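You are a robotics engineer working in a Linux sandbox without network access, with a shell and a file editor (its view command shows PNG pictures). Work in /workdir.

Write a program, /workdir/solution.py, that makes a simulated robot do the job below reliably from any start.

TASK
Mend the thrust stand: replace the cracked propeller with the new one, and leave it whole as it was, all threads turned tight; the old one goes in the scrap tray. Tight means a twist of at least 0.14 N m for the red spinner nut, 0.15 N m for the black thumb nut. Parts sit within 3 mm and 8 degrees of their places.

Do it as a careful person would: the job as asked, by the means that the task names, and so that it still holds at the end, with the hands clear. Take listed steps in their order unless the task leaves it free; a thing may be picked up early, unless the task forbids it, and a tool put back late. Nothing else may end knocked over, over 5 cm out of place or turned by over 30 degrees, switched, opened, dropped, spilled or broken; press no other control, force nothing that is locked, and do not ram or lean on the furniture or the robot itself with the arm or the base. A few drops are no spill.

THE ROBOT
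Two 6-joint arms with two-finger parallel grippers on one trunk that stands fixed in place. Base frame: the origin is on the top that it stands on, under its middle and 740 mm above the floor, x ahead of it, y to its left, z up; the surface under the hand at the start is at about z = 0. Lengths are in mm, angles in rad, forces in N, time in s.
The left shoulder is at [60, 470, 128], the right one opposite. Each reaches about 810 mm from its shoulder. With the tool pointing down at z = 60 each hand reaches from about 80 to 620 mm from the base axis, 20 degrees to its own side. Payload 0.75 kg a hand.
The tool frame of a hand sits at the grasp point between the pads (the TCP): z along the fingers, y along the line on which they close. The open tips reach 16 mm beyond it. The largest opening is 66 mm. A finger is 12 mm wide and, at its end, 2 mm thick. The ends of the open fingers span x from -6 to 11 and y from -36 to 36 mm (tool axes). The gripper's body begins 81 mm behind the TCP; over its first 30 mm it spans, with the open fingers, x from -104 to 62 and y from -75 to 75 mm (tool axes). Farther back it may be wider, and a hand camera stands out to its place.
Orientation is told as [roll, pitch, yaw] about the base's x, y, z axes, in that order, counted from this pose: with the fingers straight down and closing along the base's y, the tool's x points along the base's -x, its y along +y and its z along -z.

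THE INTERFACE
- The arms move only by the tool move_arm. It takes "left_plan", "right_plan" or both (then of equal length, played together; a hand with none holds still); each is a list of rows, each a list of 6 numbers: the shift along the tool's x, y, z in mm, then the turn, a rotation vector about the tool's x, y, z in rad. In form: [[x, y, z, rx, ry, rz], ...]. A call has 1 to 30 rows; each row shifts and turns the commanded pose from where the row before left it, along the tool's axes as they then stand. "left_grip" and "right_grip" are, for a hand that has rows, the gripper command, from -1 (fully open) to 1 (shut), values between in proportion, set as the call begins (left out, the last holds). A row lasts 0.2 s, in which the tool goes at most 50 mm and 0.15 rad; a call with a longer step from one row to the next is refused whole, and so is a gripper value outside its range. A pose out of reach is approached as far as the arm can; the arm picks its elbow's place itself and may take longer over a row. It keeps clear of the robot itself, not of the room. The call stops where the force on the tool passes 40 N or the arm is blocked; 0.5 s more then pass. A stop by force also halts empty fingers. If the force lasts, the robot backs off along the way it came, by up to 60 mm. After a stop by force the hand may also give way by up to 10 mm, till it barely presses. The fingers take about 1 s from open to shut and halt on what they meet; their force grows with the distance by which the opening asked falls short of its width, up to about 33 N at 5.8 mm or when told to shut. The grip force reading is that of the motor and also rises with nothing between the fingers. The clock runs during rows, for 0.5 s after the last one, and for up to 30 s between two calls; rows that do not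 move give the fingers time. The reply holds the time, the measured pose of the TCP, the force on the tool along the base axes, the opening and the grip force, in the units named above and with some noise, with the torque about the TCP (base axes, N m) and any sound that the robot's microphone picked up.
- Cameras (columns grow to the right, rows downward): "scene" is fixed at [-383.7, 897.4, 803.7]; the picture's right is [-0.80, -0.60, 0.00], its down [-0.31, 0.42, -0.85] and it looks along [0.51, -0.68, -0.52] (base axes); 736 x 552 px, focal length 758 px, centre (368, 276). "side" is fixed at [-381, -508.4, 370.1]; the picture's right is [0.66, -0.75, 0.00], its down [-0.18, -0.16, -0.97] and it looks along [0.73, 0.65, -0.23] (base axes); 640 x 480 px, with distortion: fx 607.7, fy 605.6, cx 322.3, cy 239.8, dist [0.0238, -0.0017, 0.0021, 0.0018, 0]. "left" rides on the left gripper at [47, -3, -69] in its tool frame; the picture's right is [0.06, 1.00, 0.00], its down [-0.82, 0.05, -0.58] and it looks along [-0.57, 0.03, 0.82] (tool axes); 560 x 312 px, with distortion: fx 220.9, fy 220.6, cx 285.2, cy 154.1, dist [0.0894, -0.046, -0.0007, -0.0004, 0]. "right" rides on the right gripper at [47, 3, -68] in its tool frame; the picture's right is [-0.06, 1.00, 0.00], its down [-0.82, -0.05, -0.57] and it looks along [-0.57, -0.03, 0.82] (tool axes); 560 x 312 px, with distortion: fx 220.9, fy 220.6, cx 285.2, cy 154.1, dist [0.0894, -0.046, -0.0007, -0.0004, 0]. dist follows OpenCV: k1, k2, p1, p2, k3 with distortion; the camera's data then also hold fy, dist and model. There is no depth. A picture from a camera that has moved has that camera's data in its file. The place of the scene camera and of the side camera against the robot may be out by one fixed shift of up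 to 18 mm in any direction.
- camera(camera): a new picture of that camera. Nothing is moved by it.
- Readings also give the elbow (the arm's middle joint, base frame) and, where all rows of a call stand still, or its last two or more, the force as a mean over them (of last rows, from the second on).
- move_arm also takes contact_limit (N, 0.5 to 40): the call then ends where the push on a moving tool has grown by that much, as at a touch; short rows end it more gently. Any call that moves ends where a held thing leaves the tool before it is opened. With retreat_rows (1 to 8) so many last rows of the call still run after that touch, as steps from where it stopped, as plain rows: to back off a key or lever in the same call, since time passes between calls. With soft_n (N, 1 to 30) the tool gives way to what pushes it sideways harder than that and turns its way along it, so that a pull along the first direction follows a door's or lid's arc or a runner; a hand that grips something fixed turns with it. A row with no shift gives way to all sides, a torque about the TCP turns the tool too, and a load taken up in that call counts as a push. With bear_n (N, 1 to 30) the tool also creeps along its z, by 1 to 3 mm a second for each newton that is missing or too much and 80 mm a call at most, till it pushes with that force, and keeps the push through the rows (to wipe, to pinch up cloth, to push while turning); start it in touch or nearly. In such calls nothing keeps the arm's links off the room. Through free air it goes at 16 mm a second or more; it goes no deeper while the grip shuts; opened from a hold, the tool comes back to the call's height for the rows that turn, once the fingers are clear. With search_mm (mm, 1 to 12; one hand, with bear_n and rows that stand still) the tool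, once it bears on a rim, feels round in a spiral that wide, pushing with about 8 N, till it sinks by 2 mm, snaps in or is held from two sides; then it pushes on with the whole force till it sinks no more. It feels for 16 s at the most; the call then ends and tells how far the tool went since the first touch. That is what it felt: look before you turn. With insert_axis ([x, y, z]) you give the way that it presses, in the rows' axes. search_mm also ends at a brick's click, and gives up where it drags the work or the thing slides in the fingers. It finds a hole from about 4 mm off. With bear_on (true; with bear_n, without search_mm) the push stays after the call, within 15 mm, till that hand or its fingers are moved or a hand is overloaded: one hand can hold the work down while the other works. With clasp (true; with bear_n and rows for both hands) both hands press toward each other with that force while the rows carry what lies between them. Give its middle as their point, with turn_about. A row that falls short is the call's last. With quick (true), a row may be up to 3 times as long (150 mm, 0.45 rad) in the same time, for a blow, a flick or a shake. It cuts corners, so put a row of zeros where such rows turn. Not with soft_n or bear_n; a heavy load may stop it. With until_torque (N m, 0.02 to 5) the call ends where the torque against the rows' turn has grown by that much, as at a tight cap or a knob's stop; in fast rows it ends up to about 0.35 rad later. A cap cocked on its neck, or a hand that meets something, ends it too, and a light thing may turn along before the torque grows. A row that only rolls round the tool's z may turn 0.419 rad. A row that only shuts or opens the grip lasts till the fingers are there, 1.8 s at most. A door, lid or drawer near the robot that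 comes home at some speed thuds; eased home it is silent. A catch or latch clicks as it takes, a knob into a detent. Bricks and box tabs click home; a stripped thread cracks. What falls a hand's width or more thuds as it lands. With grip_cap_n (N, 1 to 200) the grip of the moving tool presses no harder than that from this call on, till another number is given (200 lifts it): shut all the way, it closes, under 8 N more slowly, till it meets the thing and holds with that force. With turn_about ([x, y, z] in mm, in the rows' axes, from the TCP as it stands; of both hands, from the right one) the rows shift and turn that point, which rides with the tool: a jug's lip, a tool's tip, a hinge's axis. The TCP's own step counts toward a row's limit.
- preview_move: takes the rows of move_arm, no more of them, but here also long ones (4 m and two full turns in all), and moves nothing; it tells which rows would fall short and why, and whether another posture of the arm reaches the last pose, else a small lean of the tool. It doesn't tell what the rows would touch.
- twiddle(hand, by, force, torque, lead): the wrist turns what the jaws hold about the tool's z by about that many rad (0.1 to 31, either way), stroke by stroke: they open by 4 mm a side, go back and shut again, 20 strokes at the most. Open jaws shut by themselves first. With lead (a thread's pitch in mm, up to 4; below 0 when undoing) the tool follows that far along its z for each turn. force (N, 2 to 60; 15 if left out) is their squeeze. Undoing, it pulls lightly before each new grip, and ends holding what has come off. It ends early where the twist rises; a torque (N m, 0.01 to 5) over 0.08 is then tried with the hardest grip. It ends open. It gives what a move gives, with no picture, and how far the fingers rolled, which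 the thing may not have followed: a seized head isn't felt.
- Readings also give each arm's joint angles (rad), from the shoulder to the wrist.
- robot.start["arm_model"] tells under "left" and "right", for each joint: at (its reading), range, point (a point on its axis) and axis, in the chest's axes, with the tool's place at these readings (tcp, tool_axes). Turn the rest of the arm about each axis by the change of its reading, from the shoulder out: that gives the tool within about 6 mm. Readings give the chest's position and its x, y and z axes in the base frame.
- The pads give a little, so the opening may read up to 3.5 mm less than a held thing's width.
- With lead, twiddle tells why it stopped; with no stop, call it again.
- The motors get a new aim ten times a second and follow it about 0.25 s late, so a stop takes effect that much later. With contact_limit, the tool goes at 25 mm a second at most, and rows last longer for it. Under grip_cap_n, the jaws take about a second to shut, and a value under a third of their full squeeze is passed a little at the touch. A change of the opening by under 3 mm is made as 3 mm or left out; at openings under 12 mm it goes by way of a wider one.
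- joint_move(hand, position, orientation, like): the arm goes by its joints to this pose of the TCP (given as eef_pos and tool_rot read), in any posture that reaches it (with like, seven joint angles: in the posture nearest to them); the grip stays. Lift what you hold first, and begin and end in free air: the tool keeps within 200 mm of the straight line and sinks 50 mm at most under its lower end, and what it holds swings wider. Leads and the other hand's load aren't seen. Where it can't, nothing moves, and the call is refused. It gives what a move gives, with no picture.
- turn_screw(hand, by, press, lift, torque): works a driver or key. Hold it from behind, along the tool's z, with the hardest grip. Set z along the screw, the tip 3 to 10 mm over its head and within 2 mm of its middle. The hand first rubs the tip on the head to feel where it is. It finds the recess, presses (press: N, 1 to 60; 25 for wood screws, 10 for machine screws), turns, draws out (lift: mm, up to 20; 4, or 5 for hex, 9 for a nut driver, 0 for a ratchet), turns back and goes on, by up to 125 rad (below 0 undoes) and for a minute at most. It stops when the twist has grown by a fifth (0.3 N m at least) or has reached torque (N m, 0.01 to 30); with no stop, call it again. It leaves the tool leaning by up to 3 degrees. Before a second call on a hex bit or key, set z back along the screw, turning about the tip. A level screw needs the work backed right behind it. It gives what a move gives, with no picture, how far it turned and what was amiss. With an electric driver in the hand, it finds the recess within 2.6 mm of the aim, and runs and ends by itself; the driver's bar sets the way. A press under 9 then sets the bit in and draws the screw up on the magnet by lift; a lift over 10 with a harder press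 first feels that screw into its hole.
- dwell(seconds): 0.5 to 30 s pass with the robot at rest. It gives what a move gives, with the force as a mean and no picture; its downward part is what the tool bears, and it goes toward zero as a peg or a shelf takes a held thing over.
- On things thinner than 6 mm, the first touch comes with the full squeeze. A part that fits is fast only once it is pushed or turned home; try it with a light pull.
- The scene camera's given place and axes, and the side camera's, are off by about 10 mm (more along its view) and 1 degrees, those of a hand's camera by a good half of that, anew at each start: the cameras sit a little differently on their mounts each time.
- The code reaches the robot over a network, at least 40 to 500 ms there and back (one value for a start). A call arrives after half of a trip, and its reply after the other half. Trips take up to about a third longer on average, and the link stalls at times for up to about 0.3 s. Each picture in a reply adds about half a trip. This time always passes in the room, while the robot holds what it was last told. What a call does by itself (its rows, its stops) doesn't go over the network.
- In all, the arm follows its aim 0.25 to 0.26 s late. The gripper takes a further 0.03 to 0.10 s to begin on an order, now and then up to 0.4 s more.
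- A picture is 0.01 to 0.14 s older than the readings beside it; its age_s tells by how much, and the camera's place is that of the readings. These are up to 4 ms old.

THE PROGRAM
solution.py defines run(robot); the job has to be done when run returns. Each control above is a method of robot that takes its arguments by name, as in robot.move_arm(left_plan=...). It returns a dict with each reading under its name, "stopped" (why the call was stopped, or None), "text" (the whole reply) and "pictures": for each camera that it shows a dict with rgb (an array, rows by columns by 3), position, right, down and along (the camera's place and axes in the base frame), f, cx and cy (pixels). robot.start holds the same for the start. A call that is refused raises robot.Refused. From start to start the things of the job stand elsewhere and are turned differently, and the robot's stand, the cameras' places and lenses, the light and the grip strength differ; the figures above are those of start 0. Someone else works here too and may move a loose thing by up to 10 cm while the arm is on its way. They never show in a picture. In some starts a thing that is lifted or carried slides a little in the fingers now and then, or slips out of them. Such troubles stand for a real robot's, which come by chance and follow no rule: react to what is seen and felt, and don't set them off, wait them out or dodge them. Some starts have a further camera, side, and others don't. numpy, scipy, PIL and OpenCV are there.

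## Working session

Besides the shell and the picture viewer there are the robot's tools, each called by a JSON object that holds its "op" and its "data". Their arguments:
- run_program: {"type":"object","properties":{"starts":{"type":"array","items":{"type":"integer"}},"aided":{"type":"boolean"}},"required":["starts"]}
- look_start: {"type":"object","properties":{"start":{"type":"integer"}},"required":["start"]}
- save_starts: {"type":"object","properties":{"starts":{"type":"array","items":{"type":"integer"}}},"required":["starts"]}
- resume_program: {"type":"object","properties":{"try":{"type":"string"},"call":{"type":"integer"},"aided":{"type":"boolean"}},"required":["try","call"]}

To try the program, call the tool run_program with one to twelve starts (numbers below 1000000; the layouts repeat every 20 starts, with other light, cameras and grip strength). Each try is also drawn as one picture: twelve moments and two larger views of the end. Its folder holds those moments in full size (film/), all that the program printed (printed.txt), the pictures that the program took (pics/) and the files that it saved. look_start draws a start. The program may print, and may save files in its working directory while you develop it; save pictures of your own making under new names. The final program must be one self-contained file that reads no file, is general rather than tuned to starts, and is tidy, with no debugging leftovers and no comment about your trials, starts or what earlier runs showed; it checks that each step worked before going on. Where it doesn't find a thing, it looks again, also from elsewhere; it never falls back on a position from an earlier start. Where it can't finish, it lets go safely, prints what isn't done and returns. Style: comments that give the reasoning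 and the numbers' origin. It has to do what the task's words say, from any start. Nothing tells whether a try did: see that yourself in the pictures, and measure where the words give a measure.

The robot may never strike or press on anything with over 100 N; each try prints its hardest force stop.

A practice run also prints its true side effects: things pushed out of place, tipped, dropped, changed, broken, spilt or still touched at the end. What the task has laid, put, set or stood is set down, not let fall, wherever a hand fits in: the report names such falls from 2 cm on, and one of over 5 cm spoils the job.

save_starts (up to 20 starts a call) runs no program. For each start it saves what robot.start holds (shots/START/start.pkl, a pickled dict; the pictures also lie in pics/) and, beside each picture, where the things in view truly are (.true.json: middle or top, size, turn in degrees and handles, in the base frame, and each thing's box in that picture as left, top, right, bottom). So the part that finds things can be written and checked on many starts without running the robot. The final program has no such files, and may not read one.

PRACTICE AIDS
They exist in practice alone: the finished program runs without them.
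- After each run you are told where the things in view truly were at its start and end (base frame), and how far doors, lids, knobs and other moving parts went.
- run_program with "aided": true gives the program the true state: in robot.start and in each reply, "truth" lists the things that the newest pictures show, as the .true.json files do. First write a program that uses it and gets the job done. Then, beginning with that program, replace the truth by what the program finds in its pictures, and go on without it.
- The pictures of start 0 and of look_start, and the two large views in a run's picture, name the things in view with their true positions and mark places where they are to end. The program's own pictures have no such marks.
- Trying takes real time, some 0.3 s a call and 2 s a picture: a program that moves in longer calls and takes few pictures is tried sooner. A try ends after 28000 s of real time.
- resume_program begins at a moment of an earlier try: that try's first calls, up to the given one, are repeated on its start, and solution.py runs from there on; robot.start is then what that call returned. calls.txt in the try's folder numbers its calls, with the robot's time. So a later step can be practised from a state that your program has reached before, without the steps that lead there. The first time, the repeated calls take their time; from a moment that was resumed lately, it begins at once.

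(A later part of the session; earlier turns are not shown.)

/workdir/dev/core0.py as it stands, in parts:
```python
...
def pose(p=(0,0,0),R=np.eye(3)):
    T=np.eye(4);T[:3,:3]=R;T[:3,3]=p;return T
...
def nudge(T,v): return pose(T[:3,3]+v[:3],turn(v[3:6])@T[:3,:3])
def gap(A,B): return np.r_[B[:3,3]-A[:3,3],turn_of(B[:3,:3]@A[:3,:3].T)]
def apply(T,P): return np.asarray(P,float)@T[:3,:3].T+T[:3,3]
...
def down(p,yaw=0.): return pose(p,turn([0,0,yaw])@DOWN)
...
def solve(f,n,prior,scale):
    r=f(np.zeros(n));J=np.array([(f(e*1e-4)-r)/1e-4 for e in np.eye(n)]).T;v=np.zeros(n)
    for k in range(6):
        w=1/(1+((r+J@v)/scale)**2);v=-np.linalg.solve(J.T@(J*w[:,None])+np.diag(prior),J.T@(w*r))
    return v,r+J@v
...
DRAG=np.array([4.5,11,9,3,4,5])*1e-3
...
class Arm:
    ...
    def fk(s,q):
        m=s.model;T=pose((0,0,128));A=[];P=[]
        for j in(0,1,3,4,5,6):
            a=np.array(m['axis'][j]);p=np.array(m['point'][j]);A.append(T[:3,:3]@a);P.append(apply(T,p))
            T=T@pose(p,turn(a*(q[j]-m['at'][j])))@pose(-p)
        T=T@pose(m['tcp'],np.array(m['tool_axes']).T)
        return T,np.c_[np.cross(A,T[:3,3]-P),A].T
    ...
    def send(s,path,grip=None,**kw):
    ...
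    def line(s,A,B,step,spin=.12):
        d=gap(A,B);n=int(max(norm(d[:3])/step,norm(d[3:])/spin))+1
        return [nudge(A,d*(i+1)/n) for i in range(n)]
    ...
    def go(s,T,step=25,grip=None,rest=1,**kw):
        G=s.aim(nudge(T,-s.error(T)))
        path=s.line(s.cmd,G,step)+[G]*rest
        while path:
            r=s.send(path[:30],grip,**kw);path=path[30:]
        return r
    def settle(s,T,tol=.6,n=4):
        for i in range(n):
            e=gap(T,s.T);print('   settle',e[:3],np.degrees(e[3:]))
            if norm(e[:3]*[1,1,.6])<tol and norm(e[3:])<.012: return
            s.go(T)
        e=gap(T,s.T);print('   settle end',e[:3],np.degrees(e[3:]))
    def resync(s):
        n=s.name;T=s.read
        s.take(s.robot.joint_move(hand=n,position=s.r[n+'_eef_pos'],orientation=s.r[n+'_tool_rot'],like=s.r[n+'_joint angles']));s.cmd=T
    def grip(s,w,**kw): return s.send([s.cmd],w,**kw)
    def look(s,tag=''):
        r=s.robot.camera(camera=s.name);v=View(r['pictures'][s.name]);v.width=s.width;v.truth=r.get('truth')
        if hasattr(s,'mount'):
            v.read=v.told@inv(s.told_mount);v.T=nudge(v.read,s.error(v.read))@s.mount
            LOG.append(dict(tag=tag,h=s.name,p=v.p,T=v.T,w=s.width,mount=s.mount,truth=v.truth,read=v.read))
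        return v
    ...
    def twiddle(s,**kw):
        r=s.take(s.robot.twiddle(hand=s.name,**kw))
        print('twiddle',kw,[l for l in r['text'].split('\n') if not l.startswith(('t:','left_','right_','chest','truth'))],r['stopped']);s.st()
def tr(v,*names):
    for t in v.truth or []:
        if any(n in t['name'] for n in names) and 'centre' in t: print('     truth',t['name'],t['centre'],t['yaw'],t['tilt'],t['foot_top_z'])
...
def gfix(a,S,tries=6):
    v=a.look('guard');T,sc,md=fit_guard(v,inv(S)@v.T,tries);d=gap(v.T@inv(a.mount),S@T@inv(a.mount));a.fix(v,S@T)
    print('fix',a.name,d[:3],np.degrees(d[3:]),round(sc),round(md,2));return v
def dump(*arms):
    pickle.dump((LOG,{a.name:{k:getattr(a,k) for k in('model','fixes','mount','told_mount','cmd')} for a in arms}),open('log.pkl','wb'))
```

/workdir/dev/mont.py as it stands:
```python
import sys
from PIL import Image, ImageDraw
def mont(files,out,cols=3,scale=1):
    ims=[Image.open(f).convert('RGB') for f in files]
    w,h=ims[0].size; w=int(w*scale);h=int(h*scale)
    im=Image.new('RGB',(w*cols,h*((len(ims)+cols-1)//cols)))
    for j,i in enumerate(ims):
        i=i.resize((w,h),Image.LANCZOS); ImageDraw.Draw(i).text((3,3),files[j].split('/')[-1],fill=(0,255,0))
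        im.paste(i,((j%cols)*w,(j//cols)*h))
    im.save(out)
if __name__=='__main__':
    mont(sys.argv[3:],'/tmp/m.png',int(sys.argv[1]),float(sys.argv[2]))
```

View /tmp/m.png

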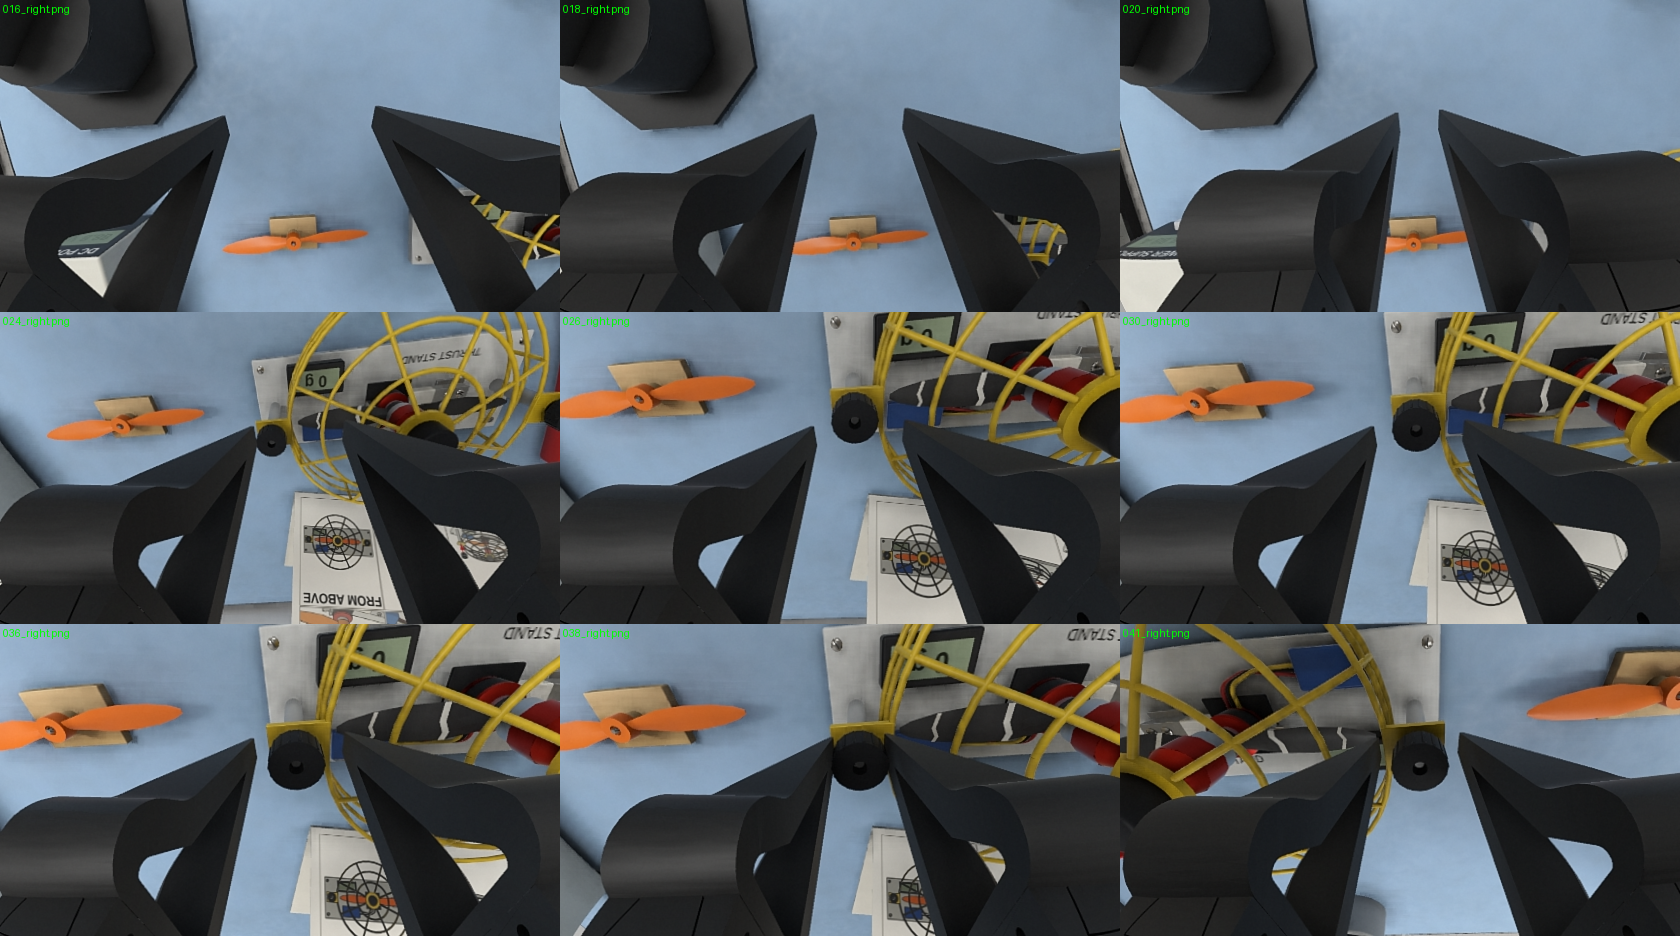

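```bash
cd /workdir/dev; cat > mk.py <<'EOF'
import sys,pickle,base64
src=open(sys.argv[1]).read()+open(sys.argv[2]).read()
if len(sys.argv)>3:
    st=pickle.load(open(f'../runs/{sys.argv[3]}/log.pkl','rb'))[1]
    src+="\nimport base64\nSTATE=pickle.loads(base64.b64decode(%r))\n"%base64.b64encode(pickle.dumps(st))
open('../solution.py','w').write(src)
EOF
cat >> core0.py <<'EOF'
def restore(robot):
    out=[]
    for h in('left','right'):
        a=Arm(robot,h,{h:STATE[h]['model']});a.__dict__.update(STATE[h]);out.append(a)
    return out
def unroll(a):
    # roll back to yaw 0 within the joint's range
    sg=np.sign(a.fk(a.q)[1][5,5]);d=-(a.q[6]-a.q[0])*sg
    n=int(abs(d)/.35)+1;a.send([nudge(a.cmd,[0,0,0,*(a.cmd[:3,2]*-d*(i+1)/n)]) for i in range(n)])
def lift(a,z,step=6):
    T=a.T;T[2,3]=z;a.go(T,step=step);a.st('lift')
EOF
cat > e2.py <<'EOF'
def run(robot):
    S=pose([315,0,0]);L,R=restore(robot);del L.fixes[-2]
    at=lambda x,y,z,yaw=0:down(apply(S,[x,y,z]),yaw)
    try:
      R.resync();unroll(R)
      for a,sg,spot in((R,-1,(400,-200)),(L,1,(200,110))):
        a.go(at(0,sg*112,130),grip=40);gfix(a,S,2);a.settle(at(0,sg*112,120),n=2)
        a.go(at(0,sg*112,98),step=8);a.settle(at(0,sg*112,98),n=2)
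        for k in range(3):
            a.twiddle(by=-20,force=20,lead=-1.);v=a.look();tr(v,'thumb')
            if a.width<26: break
        a.cmd=a.read.copy();a.send(a.line(a.cmd,nudge(a.cmd,[0,0,40,0,0,0]),8),contact_limit=15);a.st();a.resync();unroll(a);v=gfix(a,S,1);tr(v,'thumb')
        a.go(at(-30,sg*130,120));gfix(a,S,1)
        a.go(down([*spot,130]));a.go(down([*spot,40]));tr(a.look(),'thumb');a.go(down([*spot,19]),step=5);a.st();tr(a.look(),'thumb');a.grip(40);lift(a,60);tr(a.look(),'thumb');lift(a,160,25)
        a.go(at(-10,sg*112,130),grip=66);a.go(at(-10,sg*112,110));gfix(a,S,1)
        a.go(down([200,sg*280,160]))
      a=R
      a.go(at(0,0,160),grip=44);gfix(a,S,2);a.settle(at(0,0,145),n=2);a.go(at(0,0,120),step=8);a.settle(at(0,0,120),n=2);gfix(a,S,1)
      a.grip(0);a.st();tr(a.look(),'guard');lift(a,140,4);tr(a.look(),'guard');lift(a,195,10);tr(a.look(),'guard')
      a.go(down([110,-210,195]),step=20);a.go(down([110,-210,110]));tr(a.look(),'guard');a.go(down([110,-210,84]),step=5);a.st();a.grip(44);lift(a,150,15);tr(a.look(),'guard')
      a.go(at(-60,-30,160),grip=66);a.look()
      a.go(at(0,0,160));a.look();a.settle(at(0,0,125),n=2);a.look();a.grip(44)
      a.go(at(0,0,89),step=8);a.settle(at(0,0,89),n=3);a.look()
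      a.grip(0);a.st();tr(a.look(),'spinner','crack','washer')
      a.twiddle(by=-1.5,force=30,lead=-1.,torque=.4);tr(a.look(),'spinner','crack','washer')
    finally: dump(L,R)
EOF
python3 mk.py core0.py e2.py 006_start4
```

```text
(no output)
```

{"op": "resume_program", "data": {"try": "006_start4", "call": 67, "aided": true}}

```text
start 4: the program ran to its end; ended at 829 s after 104 calls; force stops 0; side effects: none; picture: runs/007_start4/film.png
truly, at the start (base frame, mm): new propeller middle [315.0, -275.0, 23.0], turned -86.0 degrees; propeller washer middle [315.0, 0.0, 65.0], turned -90.0 degrees; yellow wire guard middle [315.0, 0.0, 77.0], turned -90.0 degrees; red spinner nut middle [315.0, 0.0, 82.0], turned -90.0 degrees; black thumb nut middle [315.0, 112.0, 83.0], turned -90.0 degrees; black thumb nut middle [315.0, -112.0, 83.0], turned -90.0 degrees; cracked propeller middle [315.0, 0.0, 55.0], turned -90.0 degrees; scrap top [297.0, 233.0, 4.0], turned -164.0 degrees; scrap tray middle [297.0, 233.0, 14.0], turned -164.0 degrees; thrust stand leaflet middle [578.0, 90.0, 133.0], turned -100.0 degrees
truly, at the end (base frame, mm): new propeller middle [315.0, -275.0, 23.0], turned -86.0 degrees; propeller washer middle [315.0, 0.0, 65.0], turned -90.0 degrees; yellow wire guard middle [113.0, -209.0, 41.0], turned -90.0 degrees; red spinner nut middle [315.0, 0.0, 82.0], turned -27.0 degrees; black thumb nut middle [114.0, -96.0, 47.0], turned -90.0 degrees; black thumb nut middle [113.0, -321.0, 47.0], turned -91.0 degrees; cracked propeller middle [315.0, 0.0, 55.0], turned -90.0 degrees; scrap top [298.0, 235.0, 4.0], turned -164.0 degrees; scrap tray middle [298.0, 235.0, 14.0], turned -164.0 degrees; thrust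 stand leaflet middle [578.0, 90.0, 133.0], turned -100.0 degrees
ft [-0.26  0.4  -0.26] [0.03 0.13 0.21] 155 0.36
fix right [-1.18  0.68 -0.02] [ 0.09 -0.    0.07] 434 0.23
   settle [1.11 0.96 7.01] [-0.8   0.28 -0.3 ]
   settle [ -0.34  -1.19 -14.21] [-1.71  0.77 -0.13]
   settle end [ -0.34  -1.19 -14.01] [-1.71  0.77 -0.13]
   settle [-0.96 -1.75 -3.33] [-0.29  0.05 -0.05]
   settle [-1.16 -1.26 -3.53] [-0.4   0.33 -0.05]
   settle end [ 0.25 -1.25 -3.13] [-0.51 -0.07 -0.05]
fix right [0.06 0.18 0.19] [0.02 0.04 0.04] 372 0.3
 right t 783.6 [314.07  -0.01 117.62  -0.39  -0.04   0.2 ] w 37.0 33.2 F [ 1.1  2.2 -0.4] [ 0.05  0.04 -0.01]
     truth yellow wire guard [315.0, -1.0, 77.0] -90.0 1 [34.0, 120.0]
lift right t 785.9 [312.46   0.45 131.94  -0.79   0.15   0.21] w 25.1 32.7 F [-0.3  0.9 -5. ] [ 0.19 -0.08 -0.12]
     truth yellow wire guard [314.0, -1.0, 89.0] -90.0 1 [45.0, 133.0]
lift right t 788.3 [313.36  -0.59 182.77  -2.4    0.73   0.03] w 25.1 33.1 F [-2.9 -5.2 -4.5] [0.05 0.03 0.01]
     truth yellow wire guard [315.0, -3.0, 139.0] -90.0 2 [91.0, 187.0]
     truth yellow wire guard [112.0, -210.0, 61.0] -90.0 1 [18.0, 105.0]
 right t 797.1 [ 108.97 -213.22   83.75   -0.74   -0.14    0.01] w 25.1 33.1 F [-1.2 -3.5 17. ] [-0.16 -0.01  0.06]
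lift right t 801.9 [ 108.55 -214.8   147.19   -1.49   -0.12   -0.36] w 44.3 0.1 F [ 0.7  0.4 -1.6] [ 0.03 -0.05  0.02]
     truth yellow wire guard [113.0, -209.0, 41.0] -90.0 0 [-1.0, 83.0]
   settle [-0.28 -1.85 25.65] [-1.19  0.58 -0.22]
   settle [ -1.02  -3.39 -14.38] [-1.57  0.77 -0.12]
   settle end [ -1.12  -3.59 -12.97] [-1.57  0.77  0.05]
   settle [-0.93 -3.57 -6.62] [-0.88  0.33 -0.32]
   settle [-1.14 -3.36 -5.81] [-0.82  0.33 -0.09]
   settle [-1.03 -3.26 -5.61] [-0.82  0.33 -0.09]
   settle end [-0.73 -2.65 -4.8 ] [-0.65  0.33 -0.09]
 right t 819.5 [313.45   0.81  87.97  -0.21   0.04   0.07] w 24.8 33.2 F [ 0.4  1.6 -0.1] [ 0.09  0.01 -0.02]
     truth propeller washer [315.0, 0.0, 65.0] -90.0 0 [60.0, 69.0]
     truth red spinner nut [315.0, 0.0, 82.0] -90.0 0 [70.0, 95.0]
     truth cracked propeller [315.0, 0.0, 55.0] -90.0 0 [50.0, 60.0]
twiddle {'by': -1.5, 'force': 30, 'lead': -1.0, 'torque': 0.4} ['fingers rolled: -1.501', 'strokes: 2'] None
 right t 828.2 [314.4   -1.75  88.3    0.21   0.72  85.98] w 38.9 0.0 F [ 0.4  0.5 -0.4] [-0.03  0.03 -0.02]
     truth propeller washer [315.0, 0.0, 65.0] -90.0 0 [60.0, 69.0]
     truth red spinner nut [315.0, 0.0, 82.0] -27.0 0 [70.0, 95.0]
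     truth cracked propeller [315.0, 0.0, 55.0] -90.0 0 [50.0, 60.0]
```

```bash
cd /workdir; head -75 runs/007_start4/printed.txt | cut -c1-220 | grep -v '112.0, 86.0'
```

```text
fix right [-0.08 -0.    0.01] [-0.05 -0.02 -0.11] 120 0.37
   settle [-1.29  0.31  1.61] [-0.78  0.39 -0.08]
   settle [-1.99 -0.88 -4.9 ] [-0.64  0.51  0.04]
   settle end [-0.89  0.12 -4.9 ] [-0.36  0.22  0.15]
   settle [ -1.6   -2.55 -10.14] [-1.05  0.56  0.11]
   settle [-1.7  -2.05 -7.91] [-1.06  0.68  0.06]
   settle end [-1.1  -0.15 -6.89] [-0.55  0.56  0.05]
twiddle {'by': -20, 'force': 20, 'lead': -1.0} ['fingers rolled: -12.915', 'strokes: 5'] None
 right t 352.3 [ 314.1  -115.     95.87    0.41   -0.25 -158.46] w 65.9 0.0 F [-1.1 -1.6 -0.7] [ 0.03 -0.04  0.  ]
     truth black thumb nut [315.0, -112.0, 88.0] -46.0 0 [79.0, 97.0]
twiddle {'by': -20, 'force': 20, 'lead': -1.0} ['fingers rolled: -12.566', 'strokes: 5'] None
 right t 416.3 [ 315.1  -115.31   95.77    0.7    -0.54 -160.01] w 34.3 0.1 F [ 0.7 -0.3 -0.4] [0.04 0.01 0.02]
     truth black thumb nut [315.0, -112.0, 89.0] -48.0 0 [80.0, 98.0]
twiddle {'by': -20, 'force': 20, 'lead': -1.0} ['fingers rolled: -12.584', 'strokes: 7'] None
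 right t 489.0 [ 315.7  -115.04  103.27    1.06   -0.55 -160.92] w 33.8 0.1 F [-0.6 -0.6 -0.2] [-0.06 -0.02  0.  ]
     truth black thumb nut [315.0, -112.0, 89.0] -90.0 0 [80.0, 98.0]
 right t 491.8 [ 315.08 -115.48  138.48    1.51   -1.15 -160.97] w 33.8 0.0 F [-0.5  1.7 -1.4] [ 0.03 -0.06  0.  ]
fix right [ 0.13 -1.38 -0.9 ] [0.43 0.46 0.45] 116 0.34
     truth black thumb nut [315.0, -112.0, 89.0] -90.0 0 [80.0, 98.0]
fix right [-1.34 -1.02  0.  ] [-0.07 -0.16 -0.03] 109 0.29
     truth black thumb nut [315.0, -112.0, 89.0] -90.0 0 [80.0, 98.0]
 right t 504.4 [ 395.94 -202.17   15.29   -0.48    1.11   -0.13] w 32.9 0.1 F [-2.1 -2.5 13.7] [0.15 0.07 0.06]
     truth black thumb nut [315.0, -112.0, 89.0] -90.0 0 [80.0, 98.0]
lift right t 510.4 [ 394.17 -206.59   52.48   -1.56    2.5    -0.31] w 40.2 0.0 F [ 0.6 -0.4 -2.2] [ 0.07 -0.02  0.01]
     truth black thumb nut [315.0, -112.0, 89.0] -90.0 0 [80.0, 98.0]
lift right t 512.5 [ 393.78 -206.45  151.63   -2.47    3.63   -0.3 ] w 40.2 0.1 F [ 0.4  0.3 -1.3] [ 0.02 -0.01  0.01]
fix right [-0.43 -0.33 -0.03] [-0.25 -0.05 -0.01] 178 0.36
fix left [-0.7  -0.94 -0.06] [ 0.03  0.14 -0.05] 96 0.35
   settle [0.9  0.23 2.5 ] [ 0.94  0.37 -0.17]
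   settle [-1.15  1.61 -7.62] [0.78 0.53 0.22]
   settle end [-1.1   1.38 -4.17] [ 0.89  0.65 -0.01]
   settle [ -0.67   2.6  -10.28] [ 1.21  0.57 -0.14]
   settle [-1.39  2.38 -8.56] [ 1.32  0.87 -0.04]
   settle end [-0.6   0.98 -8.06] [ 0.92  0.58 -0.02]
twiddle {'by': -20, 'force': 20, 'lead': -1.0} ['fingers rolled: -11.17', 'strokes: 4'] None
 left t 610.2 [316.25 114.3   95.15  -0.02  -0.03  99.05] w 65.6 0.0 F [ 0.5 -0.8  0.5] [-0.05 -0.04  0.01]
     truth black thumb nut [315.0, 112.0, 88.0] 153.0 0 [79.0, 97.0]
     truth black thumb nut [315.0, -112.0, 89.0] -90.0 0 [80.0, 98.0]
twiddle {'by': -20, 'force': 20, 'lead': -1.0} ['fingers rolled: -12.566', 'strokes: 5'] None
 left t 674.7 [315.78 111.96  99.2    0.06  -0.28  97.32] w 35.9 0.1 F [0.9 0.1 0.4] [0.   0.01 0.02]
     truth black thumb nut [315.0, 112.0, 89.0] 164.0 0 [80.0, 98.0]
     truth black thumb nut [315.0, -112.0, 89.0] -90.0 0 [80.0, 98.0]
twiddle {'by': -20, 'force': 20, 'lead': -1.0} ['fingers rolled: -6.545', 'strokes: 6'] None
 left t 744.3 [316.05 109.25 105.7    1.04   0.98 -69.65] w 53.7 0.2 F [ 0.6 -0.5  1.1] [0.03 0.05 0.02]
     truth black thumb nut [315.0, 112.0, 89.0] -90.0 0 [80.0, 98.0]
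     truth black thumb nut [315.0, -112.0, 89.0] -90.0 0 [80.0, 98.0]
 left t 747.1 [314.94 110.77 137.77   0.78   2.09 -69.38] w 53.7 0.1 F [ 0.4 -0.2 -1.6] [0.   0.01 0.03]
fix left [-0.03  1.32 -0.52] [-0.1   0.13 -0.08] 116 0.32
     truth black thumb nut [315.0, 112.0, 89.0] -90.0 0 [80.0, 98.0]
     truth black thumb nut [315.0, -112.0, 89.0] -90.0 0 [80.0, 98.0]
fix left [-0.79  1.12 -0.83] [-0.25  0.04  0.15] 132 0.28
     truth black thumb nut [315.0, 112.0, 89.0] -90.0 0 [80.0, 98.0]
     truth black thumb nut [315.0, -112.0, 89.0] -90.0 0 [80.0, 98.0]
 left t 757.9 [198.66 113.58  16.15   0.68   0.21   0.03] w 52.9 0.0 F [-0.4  2.8 13.8] [-0.28  0.04 -0.01]
     truth black thumb nut [315.0, 112.0, 89.0] -90.0 0 [80.0, 98.0]
     truth black thumb nut [315.0, -112.0, 89.0] -90.0 0 [80.0, 98.0]
lift left t 762.5 [198.5  112.34  54.28   0.96   0.16  -0.15] w 40.0 0.2 F [-0.6 -0.1 -1.1] [-0.03  0.02  0.02]
     truth black thumb nut [315.0, 112.0, 89.0] -90.0 0 [80.0, 98.0]
     truth black thumb nut [315.0, -112.0, 89.0] -90.0 0 [80.0, 98.0]
lift left t 764.6 [197.9  111.5  154.7    1.83   0.66  -0.08] w 40.0 0.1 F [-0.4 -0.5 -3.2] [-0.05 -0.02  0.01]
fix left [-0.26  0.4  -0.26] [0.03 0.13 0.21] 155 0.36
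fix right [-1.18  0.68 -0.02] [ 0.09 -0.    0.07] 434 0.23
   settle [1.11 0.96 7.01] [-0.8   0.28 -0.3 ]
   settle [ -0.34  -1.19 -14.21] [-1.71  0.77 -0.13]
   settle end [ -0.34  -1.19 -14.01] [-1.71  0.77 -0.13]
   settle [-0.96 -1.75 -3.33] [-0.29  0.05 -0.05]
   settle [-1.16 -1.26 -3.53] [-0.4   0.33 -0.05]
   settle end [ 0.25 -1.25 -3.13] [-0.51 -0.07 -0.05]
```

View /workdir/runs/007_start4/film.png

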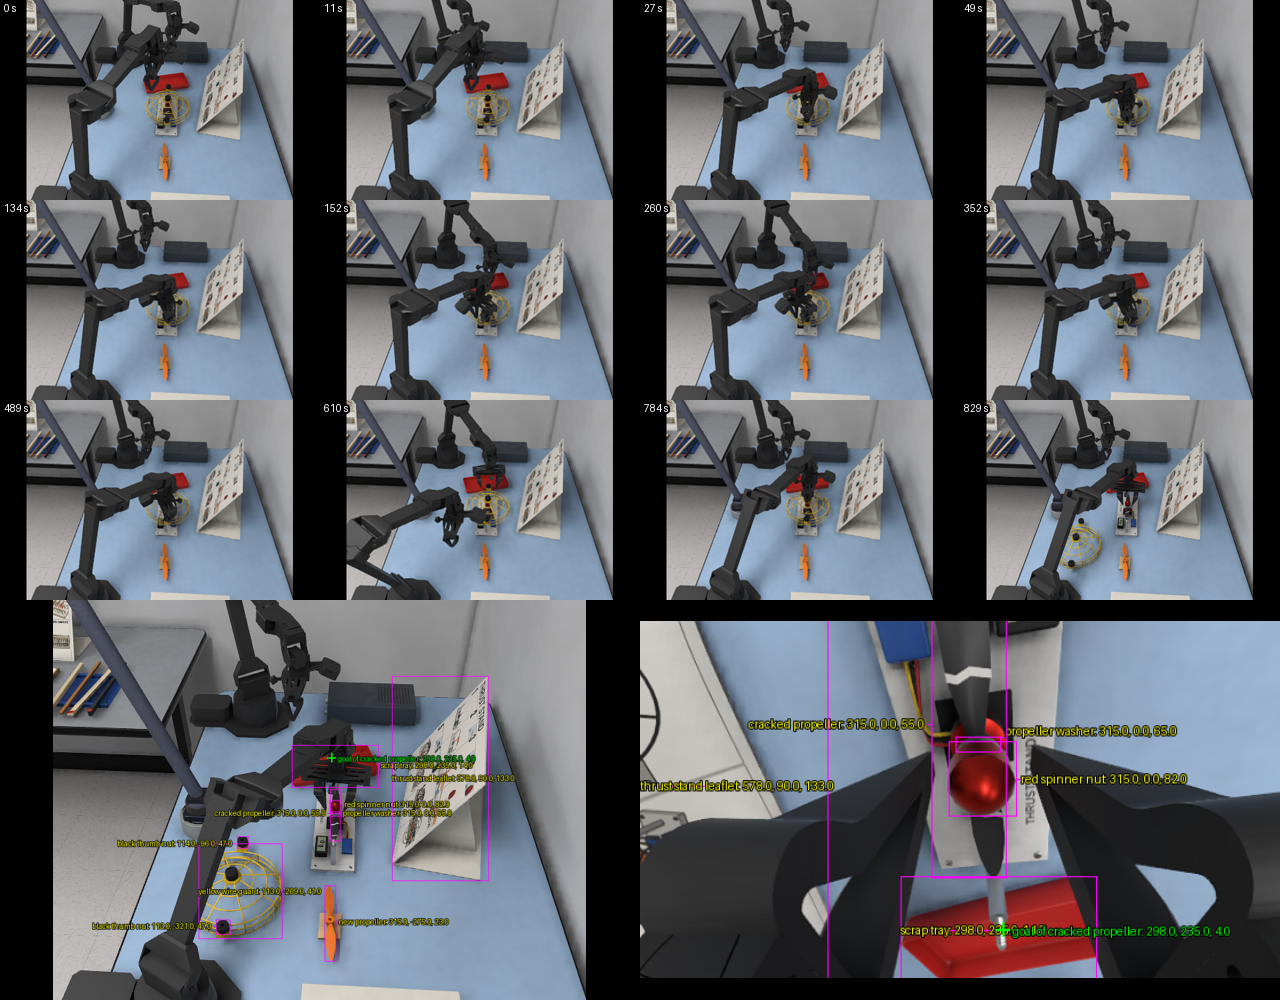

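```bash
cd /workdir; python3 dev/mont.py 2 1.7 $(ls runs/007_start4/pics/*right.png | tail -11 | sed -n '2p;3p;4p;6p;7p;10p'); cd dev; cat > e3.py <<'EOF'
def run(robot):
    a=Arm(robot,'right',robot.start['arm_model']);log=[]
    print(robot.preview_move(right_plan=[[0,0,10,0,0,0]]))
    print(robot.preview_move(right_plan=[[-300,300,10,0,0,0]]))
    def mv(T,tag='',step=25,rest=1,**kw):
        a.send(a.line(a.cmd,T,step)+[T]*rest,**kw);log.append((tag,a.cmd,a.read,a.q,a.force,a.moment,a.r['t']))
    def degauss(tag):
        C=a.cmd;J=a.fk(a.q)[1]
        a.send([nudge(C,J@DRAG*k*(-1)**i) for i,k in enumerate(np.linspace(2,.5,12)) for _ in range(2)]+[C]*5)
        print(tag,np.linalg.solve(J,gap(a.read,C))*1000,gap(C,a.read)[:3],a.force,a.moment)
    L=Arm(robot,'left',robot.start['arm_model']);L.go(down([250,350,250]))
    rng=np.random.default_rng(1)
    for P in([265,40,160],[265,-100,160],[200,-250,100]):
        mv(down(P));degauss('a');degauss('b')
        for i in range(25): mv(down(P+rng.normal(size=3)*[4,4,5]),'r')
        mv(down(P));degauss('c')
    mv(down([380,-250,120]));degauss('d')
    a.grip(0);degauss('shut');a.grip(40);degauss('open')
    mv(down([380,-250,160]),contact_limit=15);degauss('climit')
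    mv(down([380,-250,120]));degauss('e');mv(down([380,-250,160]))
    a.resync();x=a.read;print(gap(a.cmd,a.read));degauss('jm')
    pickle.dump(log,open('log.pkl','wb'))
EOF
python3 mk.py core0.py e3.py
```

```text
(no output)
```

View /tmp/m.png

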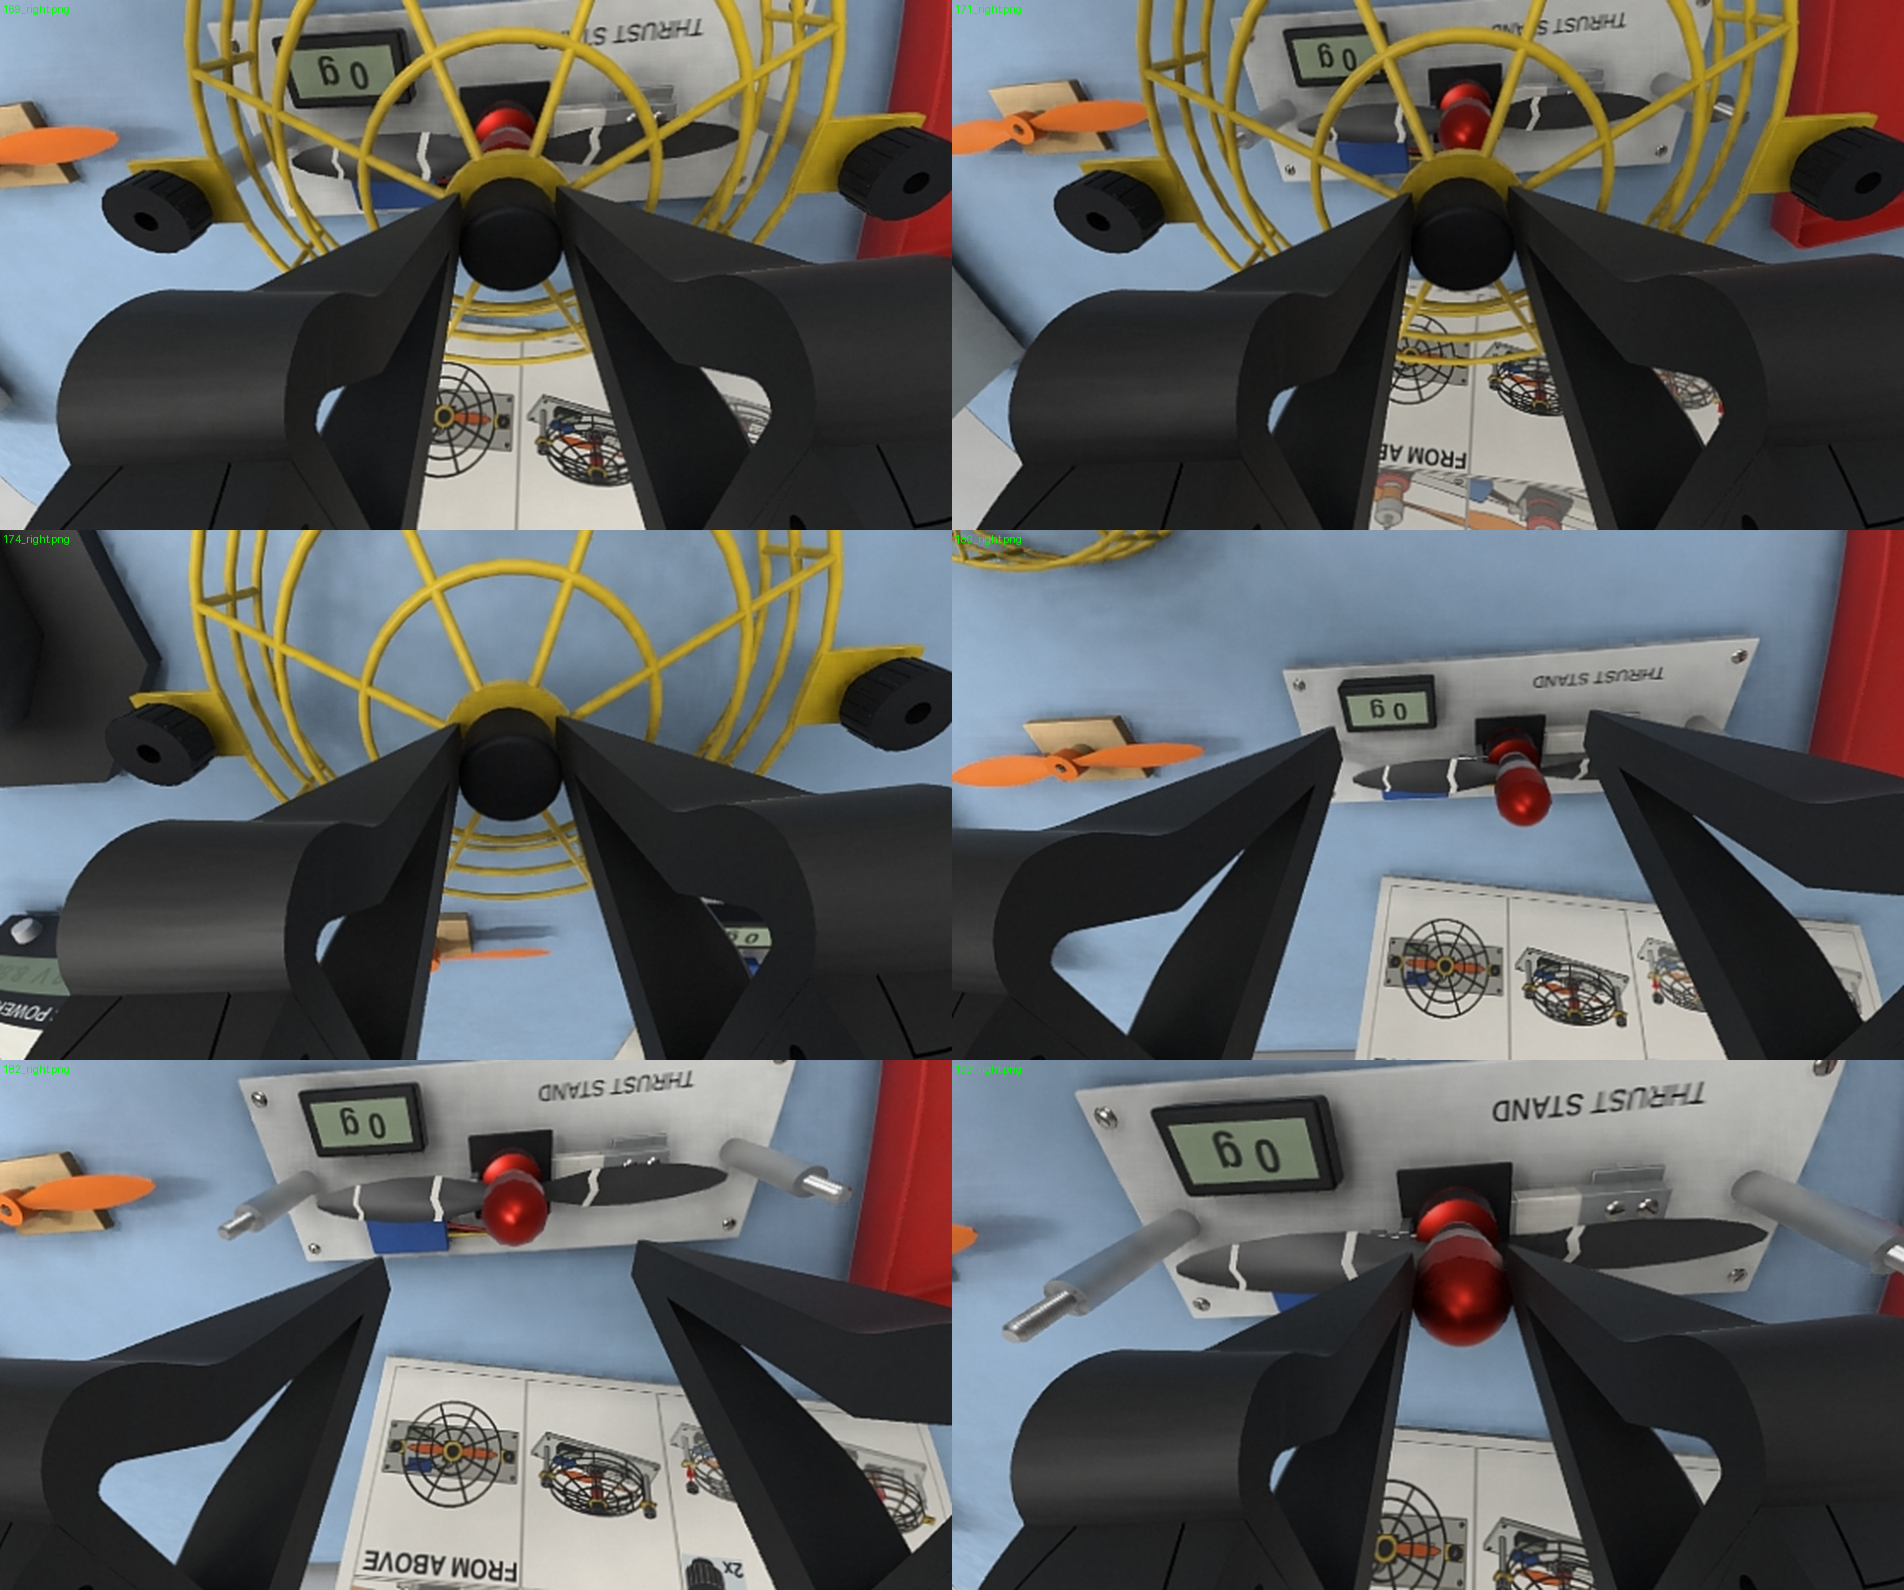

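{"op": "run_program", "data": {"starts": [24,6], "aided": true}}

```text
start 24: the program ran to its end; ended at 194 s after 106 calls; force stops 0; side effects: none; picture: runs/008_start24/film.png
truly, at the start (base frame, mm): new propeller middle [315.0, -275.0, 23.0], turned -86.0 degrees; propeller washer middle [315.0, 0.0, 65.0], turned -90.0 degrees; yellow wire guard middle [315.0, 0.0, 77.0], turned -90.0 degrees; red spinner nut middle [315.0, 0.0, 82.0], turned -90.0 degrees; black thumb nut middle [315.0, 112.0, 83.0], turned -90.0 degrees; black thumb nut middle [315.0, -112.0, 83.0], turned -90.0 degrees; cracked propeller middle [315.0, 0.0, 55.0], turned -90.0 degrees; scrap top [297.0, 233.0, 4.0], turned -164.0 degrees; scrap tray middle [297.0, 233.0, 14.0], turned -164.0 degrees; thrust stand leaflet middle [578.0, 90.0, 133.0], turned -100.0 degrees
truly, at the end (base frame, mm): new propeller middle [315.0, -275.0, 23.0], turned -86.0 degrees; propeller washer middle [315.0, 0.0, 65.0], turned -90.0 degrees; yellow wire guard middle [315.0, 0.0, 77.0], turned -90.0 degrees; red spinner nut middle [315.0, 0.0, 82.0], turned -90.0 degrees; black thumb nut middle [315.0, 112.0, 83.0], turned -90.0 degrees; black thumb nut middle [315.0, -112.0, 83.0], turned -90.0 degrees; cracked propeller middle [315.0, 0.0, 55.0], turned -90.0 degrees; scrap top [297.0, 233.0, 4.0], turned -164.0 degrees; scrap tray middle [297.0, 233.0, 14.0], turned -164.0 degrees; bench power supply middle [400.0, -520.0, 45.0], turned -90.0 degrees; thrust stand leaflet middle [578.0, 90.0, 133.0], turned -100.0 degrees
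7.0], 'size': [250.0, 199.0, 84.0], 'yaw': -90.0, 'tilt': 0, 'foot_top_z': [35.0, 119.0]}, {'name': 'red spinner nut', 'centre': [315.0, 0.0, 82.0], 'size': [26.0, 26.0, 25.0], 'yaw': -90.0, 'tilt': 0, 'foot_top_z': [70.0, 95.0]}, {'name': 'black thumb nut', 'centre': [315.0, 112.0, 83.0], 'size': [24.0, 24.0, 18.0], 'yaw': -90.0, 'tilt': 0, 'foot_top_z': [74.0, 92.0]}, {'name': 'black thumb nut', 'centre': [315.0, -112.0, 83.0], 'size': [24.0, 24.0, 18.0], 'yaw': -90.0, 'tilt': 0, 'foot_top_z': [74.0, 92.0]}, {'name': 'cracked propeller', 'centre': [315.0, 0.0, 55.0], 'size': [178.0, 18.0, 10.0], 'yaw': -90.0, 'tilt': 0, 'foot_top_z': [50.0, 60.0]}, {'name': 'scrap', 'top': [297.0, 233.0, 4.0], 'size': [224.0, 104.0], 'yaw': -164.0}, {'name': 'scrap tray', 'centre': [297.0, 233.0, 14.0], 'size': [230.0, 110.0, 28.0], 'yaw': -164.0, 'tilt': 0, 'foot_top_z': [0.0, 28.0]}, {'name': 'thrust stand leaflet', 'centre': [578.0, 90.0, 133.0], 'size': [420.0, 193.0, 265.0], 'yaw': -100.0, 'tilt': 0, 'foot_top_z': [0.0, 265.0]}], 'pictures': {}}
a [ -0.9  -31.17  32.07   8.54 -21.28   4.3 ] [ 1.4  0.4 -7.8] [-0.5 -1.3 -2. ] [0.05 0.05 0.03]
b [ -1.37 -35.57  43.91   8.12 -22.42   2.6 ] [ 1.6  1.8 -6.8] [2.  5.7 1.3] [-0.04  0.01  0.01]
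c [ -0.28 -24.15  38.84   8.57 -22.12  -0.36] [ 1.9  0.7 -2. ] [ 0.2 -1.5 -0.2] [0.   0.   0.03]
a [-0.99 -1.96 -2.3   7.87  0.56  0.71] [ 0.8 -0.9 -1.5] [-0.7  0.5 -0.4] [0.05 0.   0.02]
b [-3.36 -2.8   5.99  5.97 -5.68 -6.27] [0.  0.5 0.6] [ 0.8  0.  -0.1] [ 0.04 -0.04  0.  ]
c [-3.77 -2.4   0.69  6.24 -5.15 -0.75] [-0.7 -0.5 -0.8] [-0.8 -0.5 -1.1] [ 0.05 -0.03  0.02]
a [-2.67  3.99  0.91  2.93  0.32  3.04] [0.1 0.5 1.3] [ 0.4  1.7 -0.4] [-0.02 -0.02 -0.02]
b [ 2.74  7.54 -2.85  2.31  1.37  3.72] [ 0.7 -1.   1.2] [ 0.  -0.2  0. ] [-0.02  0.   -0.02]
c [ 3.23  8.39 -0.31  3.55 -0.09  2.66] [ 1.3 -0.7  2.1] [0.4 0.9 0.6] [ 0.   -0.04 -0.04]
d [-0.13 -0.31  2.48 -6.74 -2.72  7.94] [-0.6  1.2  0.6] [ 0.7  0.8 -1.3] [-0.02  0.01 -0.03]
shut [ 0.9  -2.64  7.45 -7.28 -2.53  5.2 ] [0.8 1.8 1.1] [ 1.1  0.5 -0.1] [-0.01  0.01 -0.02]
open [ 2.12  1.13  0.18 -6.71 -1.84  6.22] [-0.5  0.2  0.5] [-1.6  0.1  0.3] [-0.03  0.01 -0.02]
climit [ 3.02 -4.65  3.08 -3.78 -0.69 10.84] [ 0.9  0.1 -0.9] [ 0.6 -0.2 -0.6] [ 0.08 -0.01  0.03]
e [-1.59 -3.21  0.48 -6.2   3.04  5.28] [-0.4  1.9 -1.1] [2.1 0.5 0. ] [-0.01 -0.07 -0.03]
[-0.5 -0.2 -2.4 -0.   0.   0. ]
jm [ -0.4  -16.99  -8.42   1.95   1.24   3.59] [-1.2 -1.1 -9. ] [ 0.4  0.4 -0.1] [0.04 0.01 0.03]

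start 6: the program ran to its end; ended at 201 s after 106 calls; force stops 0; side effects: none; picture: runs/008_start6/film.png
truly, at the start (base frame, mm): new propeller middle [265.0, -375.0, 23.0], turned -86.0 degrees; propeller washer middle [265.0, -100.0, 65.0], turned -90.0 degrees; yellow wire guard middle [265.0, -100.0, 77.0], turned -90.0 degrees; red spinner nut middle [265.0, -100.0, 82.0], turned -90.0 degrees; black thumb nut middle [265.0, 12.0, 83.0], turned -90.0 degrees; black thumb nut middle [265.0, -212.0, 83.0], turned -90.0 degrees; cracked propeller middle [265.0, -100.0, 55.0], turned -90.0 degrees; scrap top [346.0, 206.0, 4.0], turned -123.0 degrees; scrap tray middle [346.0, 206.0, 14.0], turned -123.0 degrees; thrust stand leaflet middle [601.0, -33.0, 133.0], turned -95.0 degrees
truly, at the end (base frame, mm): new propeller middle [265.0, -375.0, 23.0], turned -86.0 degrees; propeller washer middle [265.0, -100.0, 65.0], turned -90.0 degrees; yellow wire guard middle [265.0, -100.0, 77.0], turned -90.0 degrees; red spinner nut middle [265.0, -100.0, 82.0], turned -90.0 degrees; black thumb nut middle [265.0, 12.0, 83.0], turned -90.0 degrees; black thumb nut middle [265.0, -212.0, 83.0], turned -109.0 degrees; cracked propeller middle [265.0, -100.0, 55.0], turned -90.0 degrees; scrap top [346.0, 206.0, 4.0], turned -123.0 degrees; scrap tray middle [346.0, 206.0, 14.0], turned -123.0 degrees; thrust stand leaflet middle [601.0, -33.0, 133.0], turned -95.0 degrees; bench power supply middle [350.0, -620.0, 45.0], turned -90.0 degrees
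ize': [250.0, 199.0, 84.0], 'yaw': -90.0, 'tilt': 0, 'foot_top_z': [35.0, 119.0]}, {'name': 'red spinner nut', 'centre': [265.0, -100.0, 82.0], 'size': [26.0, 26.0, 25.0], 'yaw': -90.0, 'tilt': 0, 'foot_top_z': [70.0, 95.0]}, {'name': 'black thumb nut', 'centre': [265.0, 12.0, 83.0], 'size': [24.0, 24.0, 18.0], 'yaw': -90.0, 'tilt': 0, 'foot_top_z': [74.0, 92.0]}, {'name': 'black thumb nut', 'centre': [265.0, -212.0, 83.0], 'size': [24.0, 24.0, 18.0], 'yaw': -90.0, 'tilt': 0, 'foot_top_z': [74.0, 92.0]}, {'name': 'cracked propeller', 'centre': [265.0, -100.0, 55.0], 'size': [178.0, 18.0, 10.0], 'yaw': -90.0, 'tilt': 0, 'foot_top_z': [50.0, 60.0]}, {'name': 'scrap', 'top': [346.0, 206.0, 4.0], 'size': [224.0, 104.0], 'yaw': -123.0}, {'name': 'scrap tray', 'centre': [346.0, 206.0, 14.0], 'size': [230.0, 110.0, 28.0], 'yaw': -123.0, 'tilt': 0, 'foot_top_z': [0.0, 28.0]}, {'name': 'thrust stand leaflet', 'centre': [601.0, -33.0, 133.0], 'size': [420.0, 193.0, 265.0], 'yaw': -95.0, 'tilt': 0, 'foot_top_z': [0.0, 265.0]}], 'pictures': {}}
a [ -2.24 -36.63  42.53   4.5  -24.63  -1.08] [ 0.3  1.7 -7.8] [1.7 2.2 0.4] [-0.03  0.   -0.01]
b [ -1.51 -31.23  36.53   5.36 -23.68  -0.2 ] [ 0.5  0.7 -6.6] [-2.  -3.3 -2.3] [0.07 0.   0.  ]
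c [ -0.07 -26.29  46.76   6.73 -23.24   1.52] [ 2.   1.6 -0.9] [ 0.3  0.4 -0.5] [ 0.03 -0.01  0.03]
a [ 1.14 -7.33 -0.67  2.15 -2.22 -1.18] [ 0.6 -0.8 -3.3] [0.9 0.9 0.5] [0.01 0.01 0.  ]
b [-1.22 -2.98  1.23  4.97  1.06 -5.04] [ 0.7  0.3 -0.9] [0.8 0.  0.1] [0.01 0.01 0.01]
c [-0.87 -5.53  0.14  2.17 -2.57 -1.2 ] [-0.1 -0.3 -2.3] [ 0.5 -0.1 -0.8] [-0.02 -0.01  0.  ]
a [-3.35  0.42  2.56  6.61  0.74 -6.31] [0.8 0.7 0.8] [-0.1  0.5 -0.6] [ 0.04 -0.02  0.01]
b [-3.57 -0.52  1.97  6.52 -1.33 -4.47] [0.4 0.2 0.4] [-1.  -0.9  0.8] [ 0.02 -0.06  0.02]
c [-2.41 -0.76  2.21  7.11 -2.17 -3.6 ] [ 0.7 -0.1  0.4] [-0.5 -1.4 -0.1] [-0.01 -0.05  0.02]
d [ 0.32 -4.85 -0.46 -5.92  0.67  5.2 ] [-0.6  0.8 -2. ] [0.7 0.8 0.3] [-0.02  0.04 -0.03]
shut [ 3.13 -6.49  7.45 -5.29 -4.84  7.8 ] [ 1.1  0.5 -0.4] [ 0.5  0.5 -0.6] [-0.01 -0.03 -0.03]
open [ 0.05 -5.28  8.31 -2.28  0.87  1.79] [1.9 1.8 0.3] [1.4 1.  0.9] [-0.04  0.01 -0.02]
climit [ -0.61 -11.01   5.67  -5.26  -5.68   0.55] [-0.2  1.4 -2.6] [-1.7 -0.4 -1.6] [ 0.01 -0.03 -0.03]
e [ 2.21 -7.57  5.12 -7.18 -7.47  6.33] [-0.3  0.4 -1.5] [-1.7 -0.8 -1. ] [ 0.02 -0.02  0.  ]
[-0.5 -0.2 -2.5 -0.   0.   0. ]
jm [ -2.08 -15.49 -10.8    0.57   0.5   -0.66] [-2.4 -0.8 -9.1] [-0.9 -0.6 -0.9] [-0.03 -0.05 -0.03]
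```

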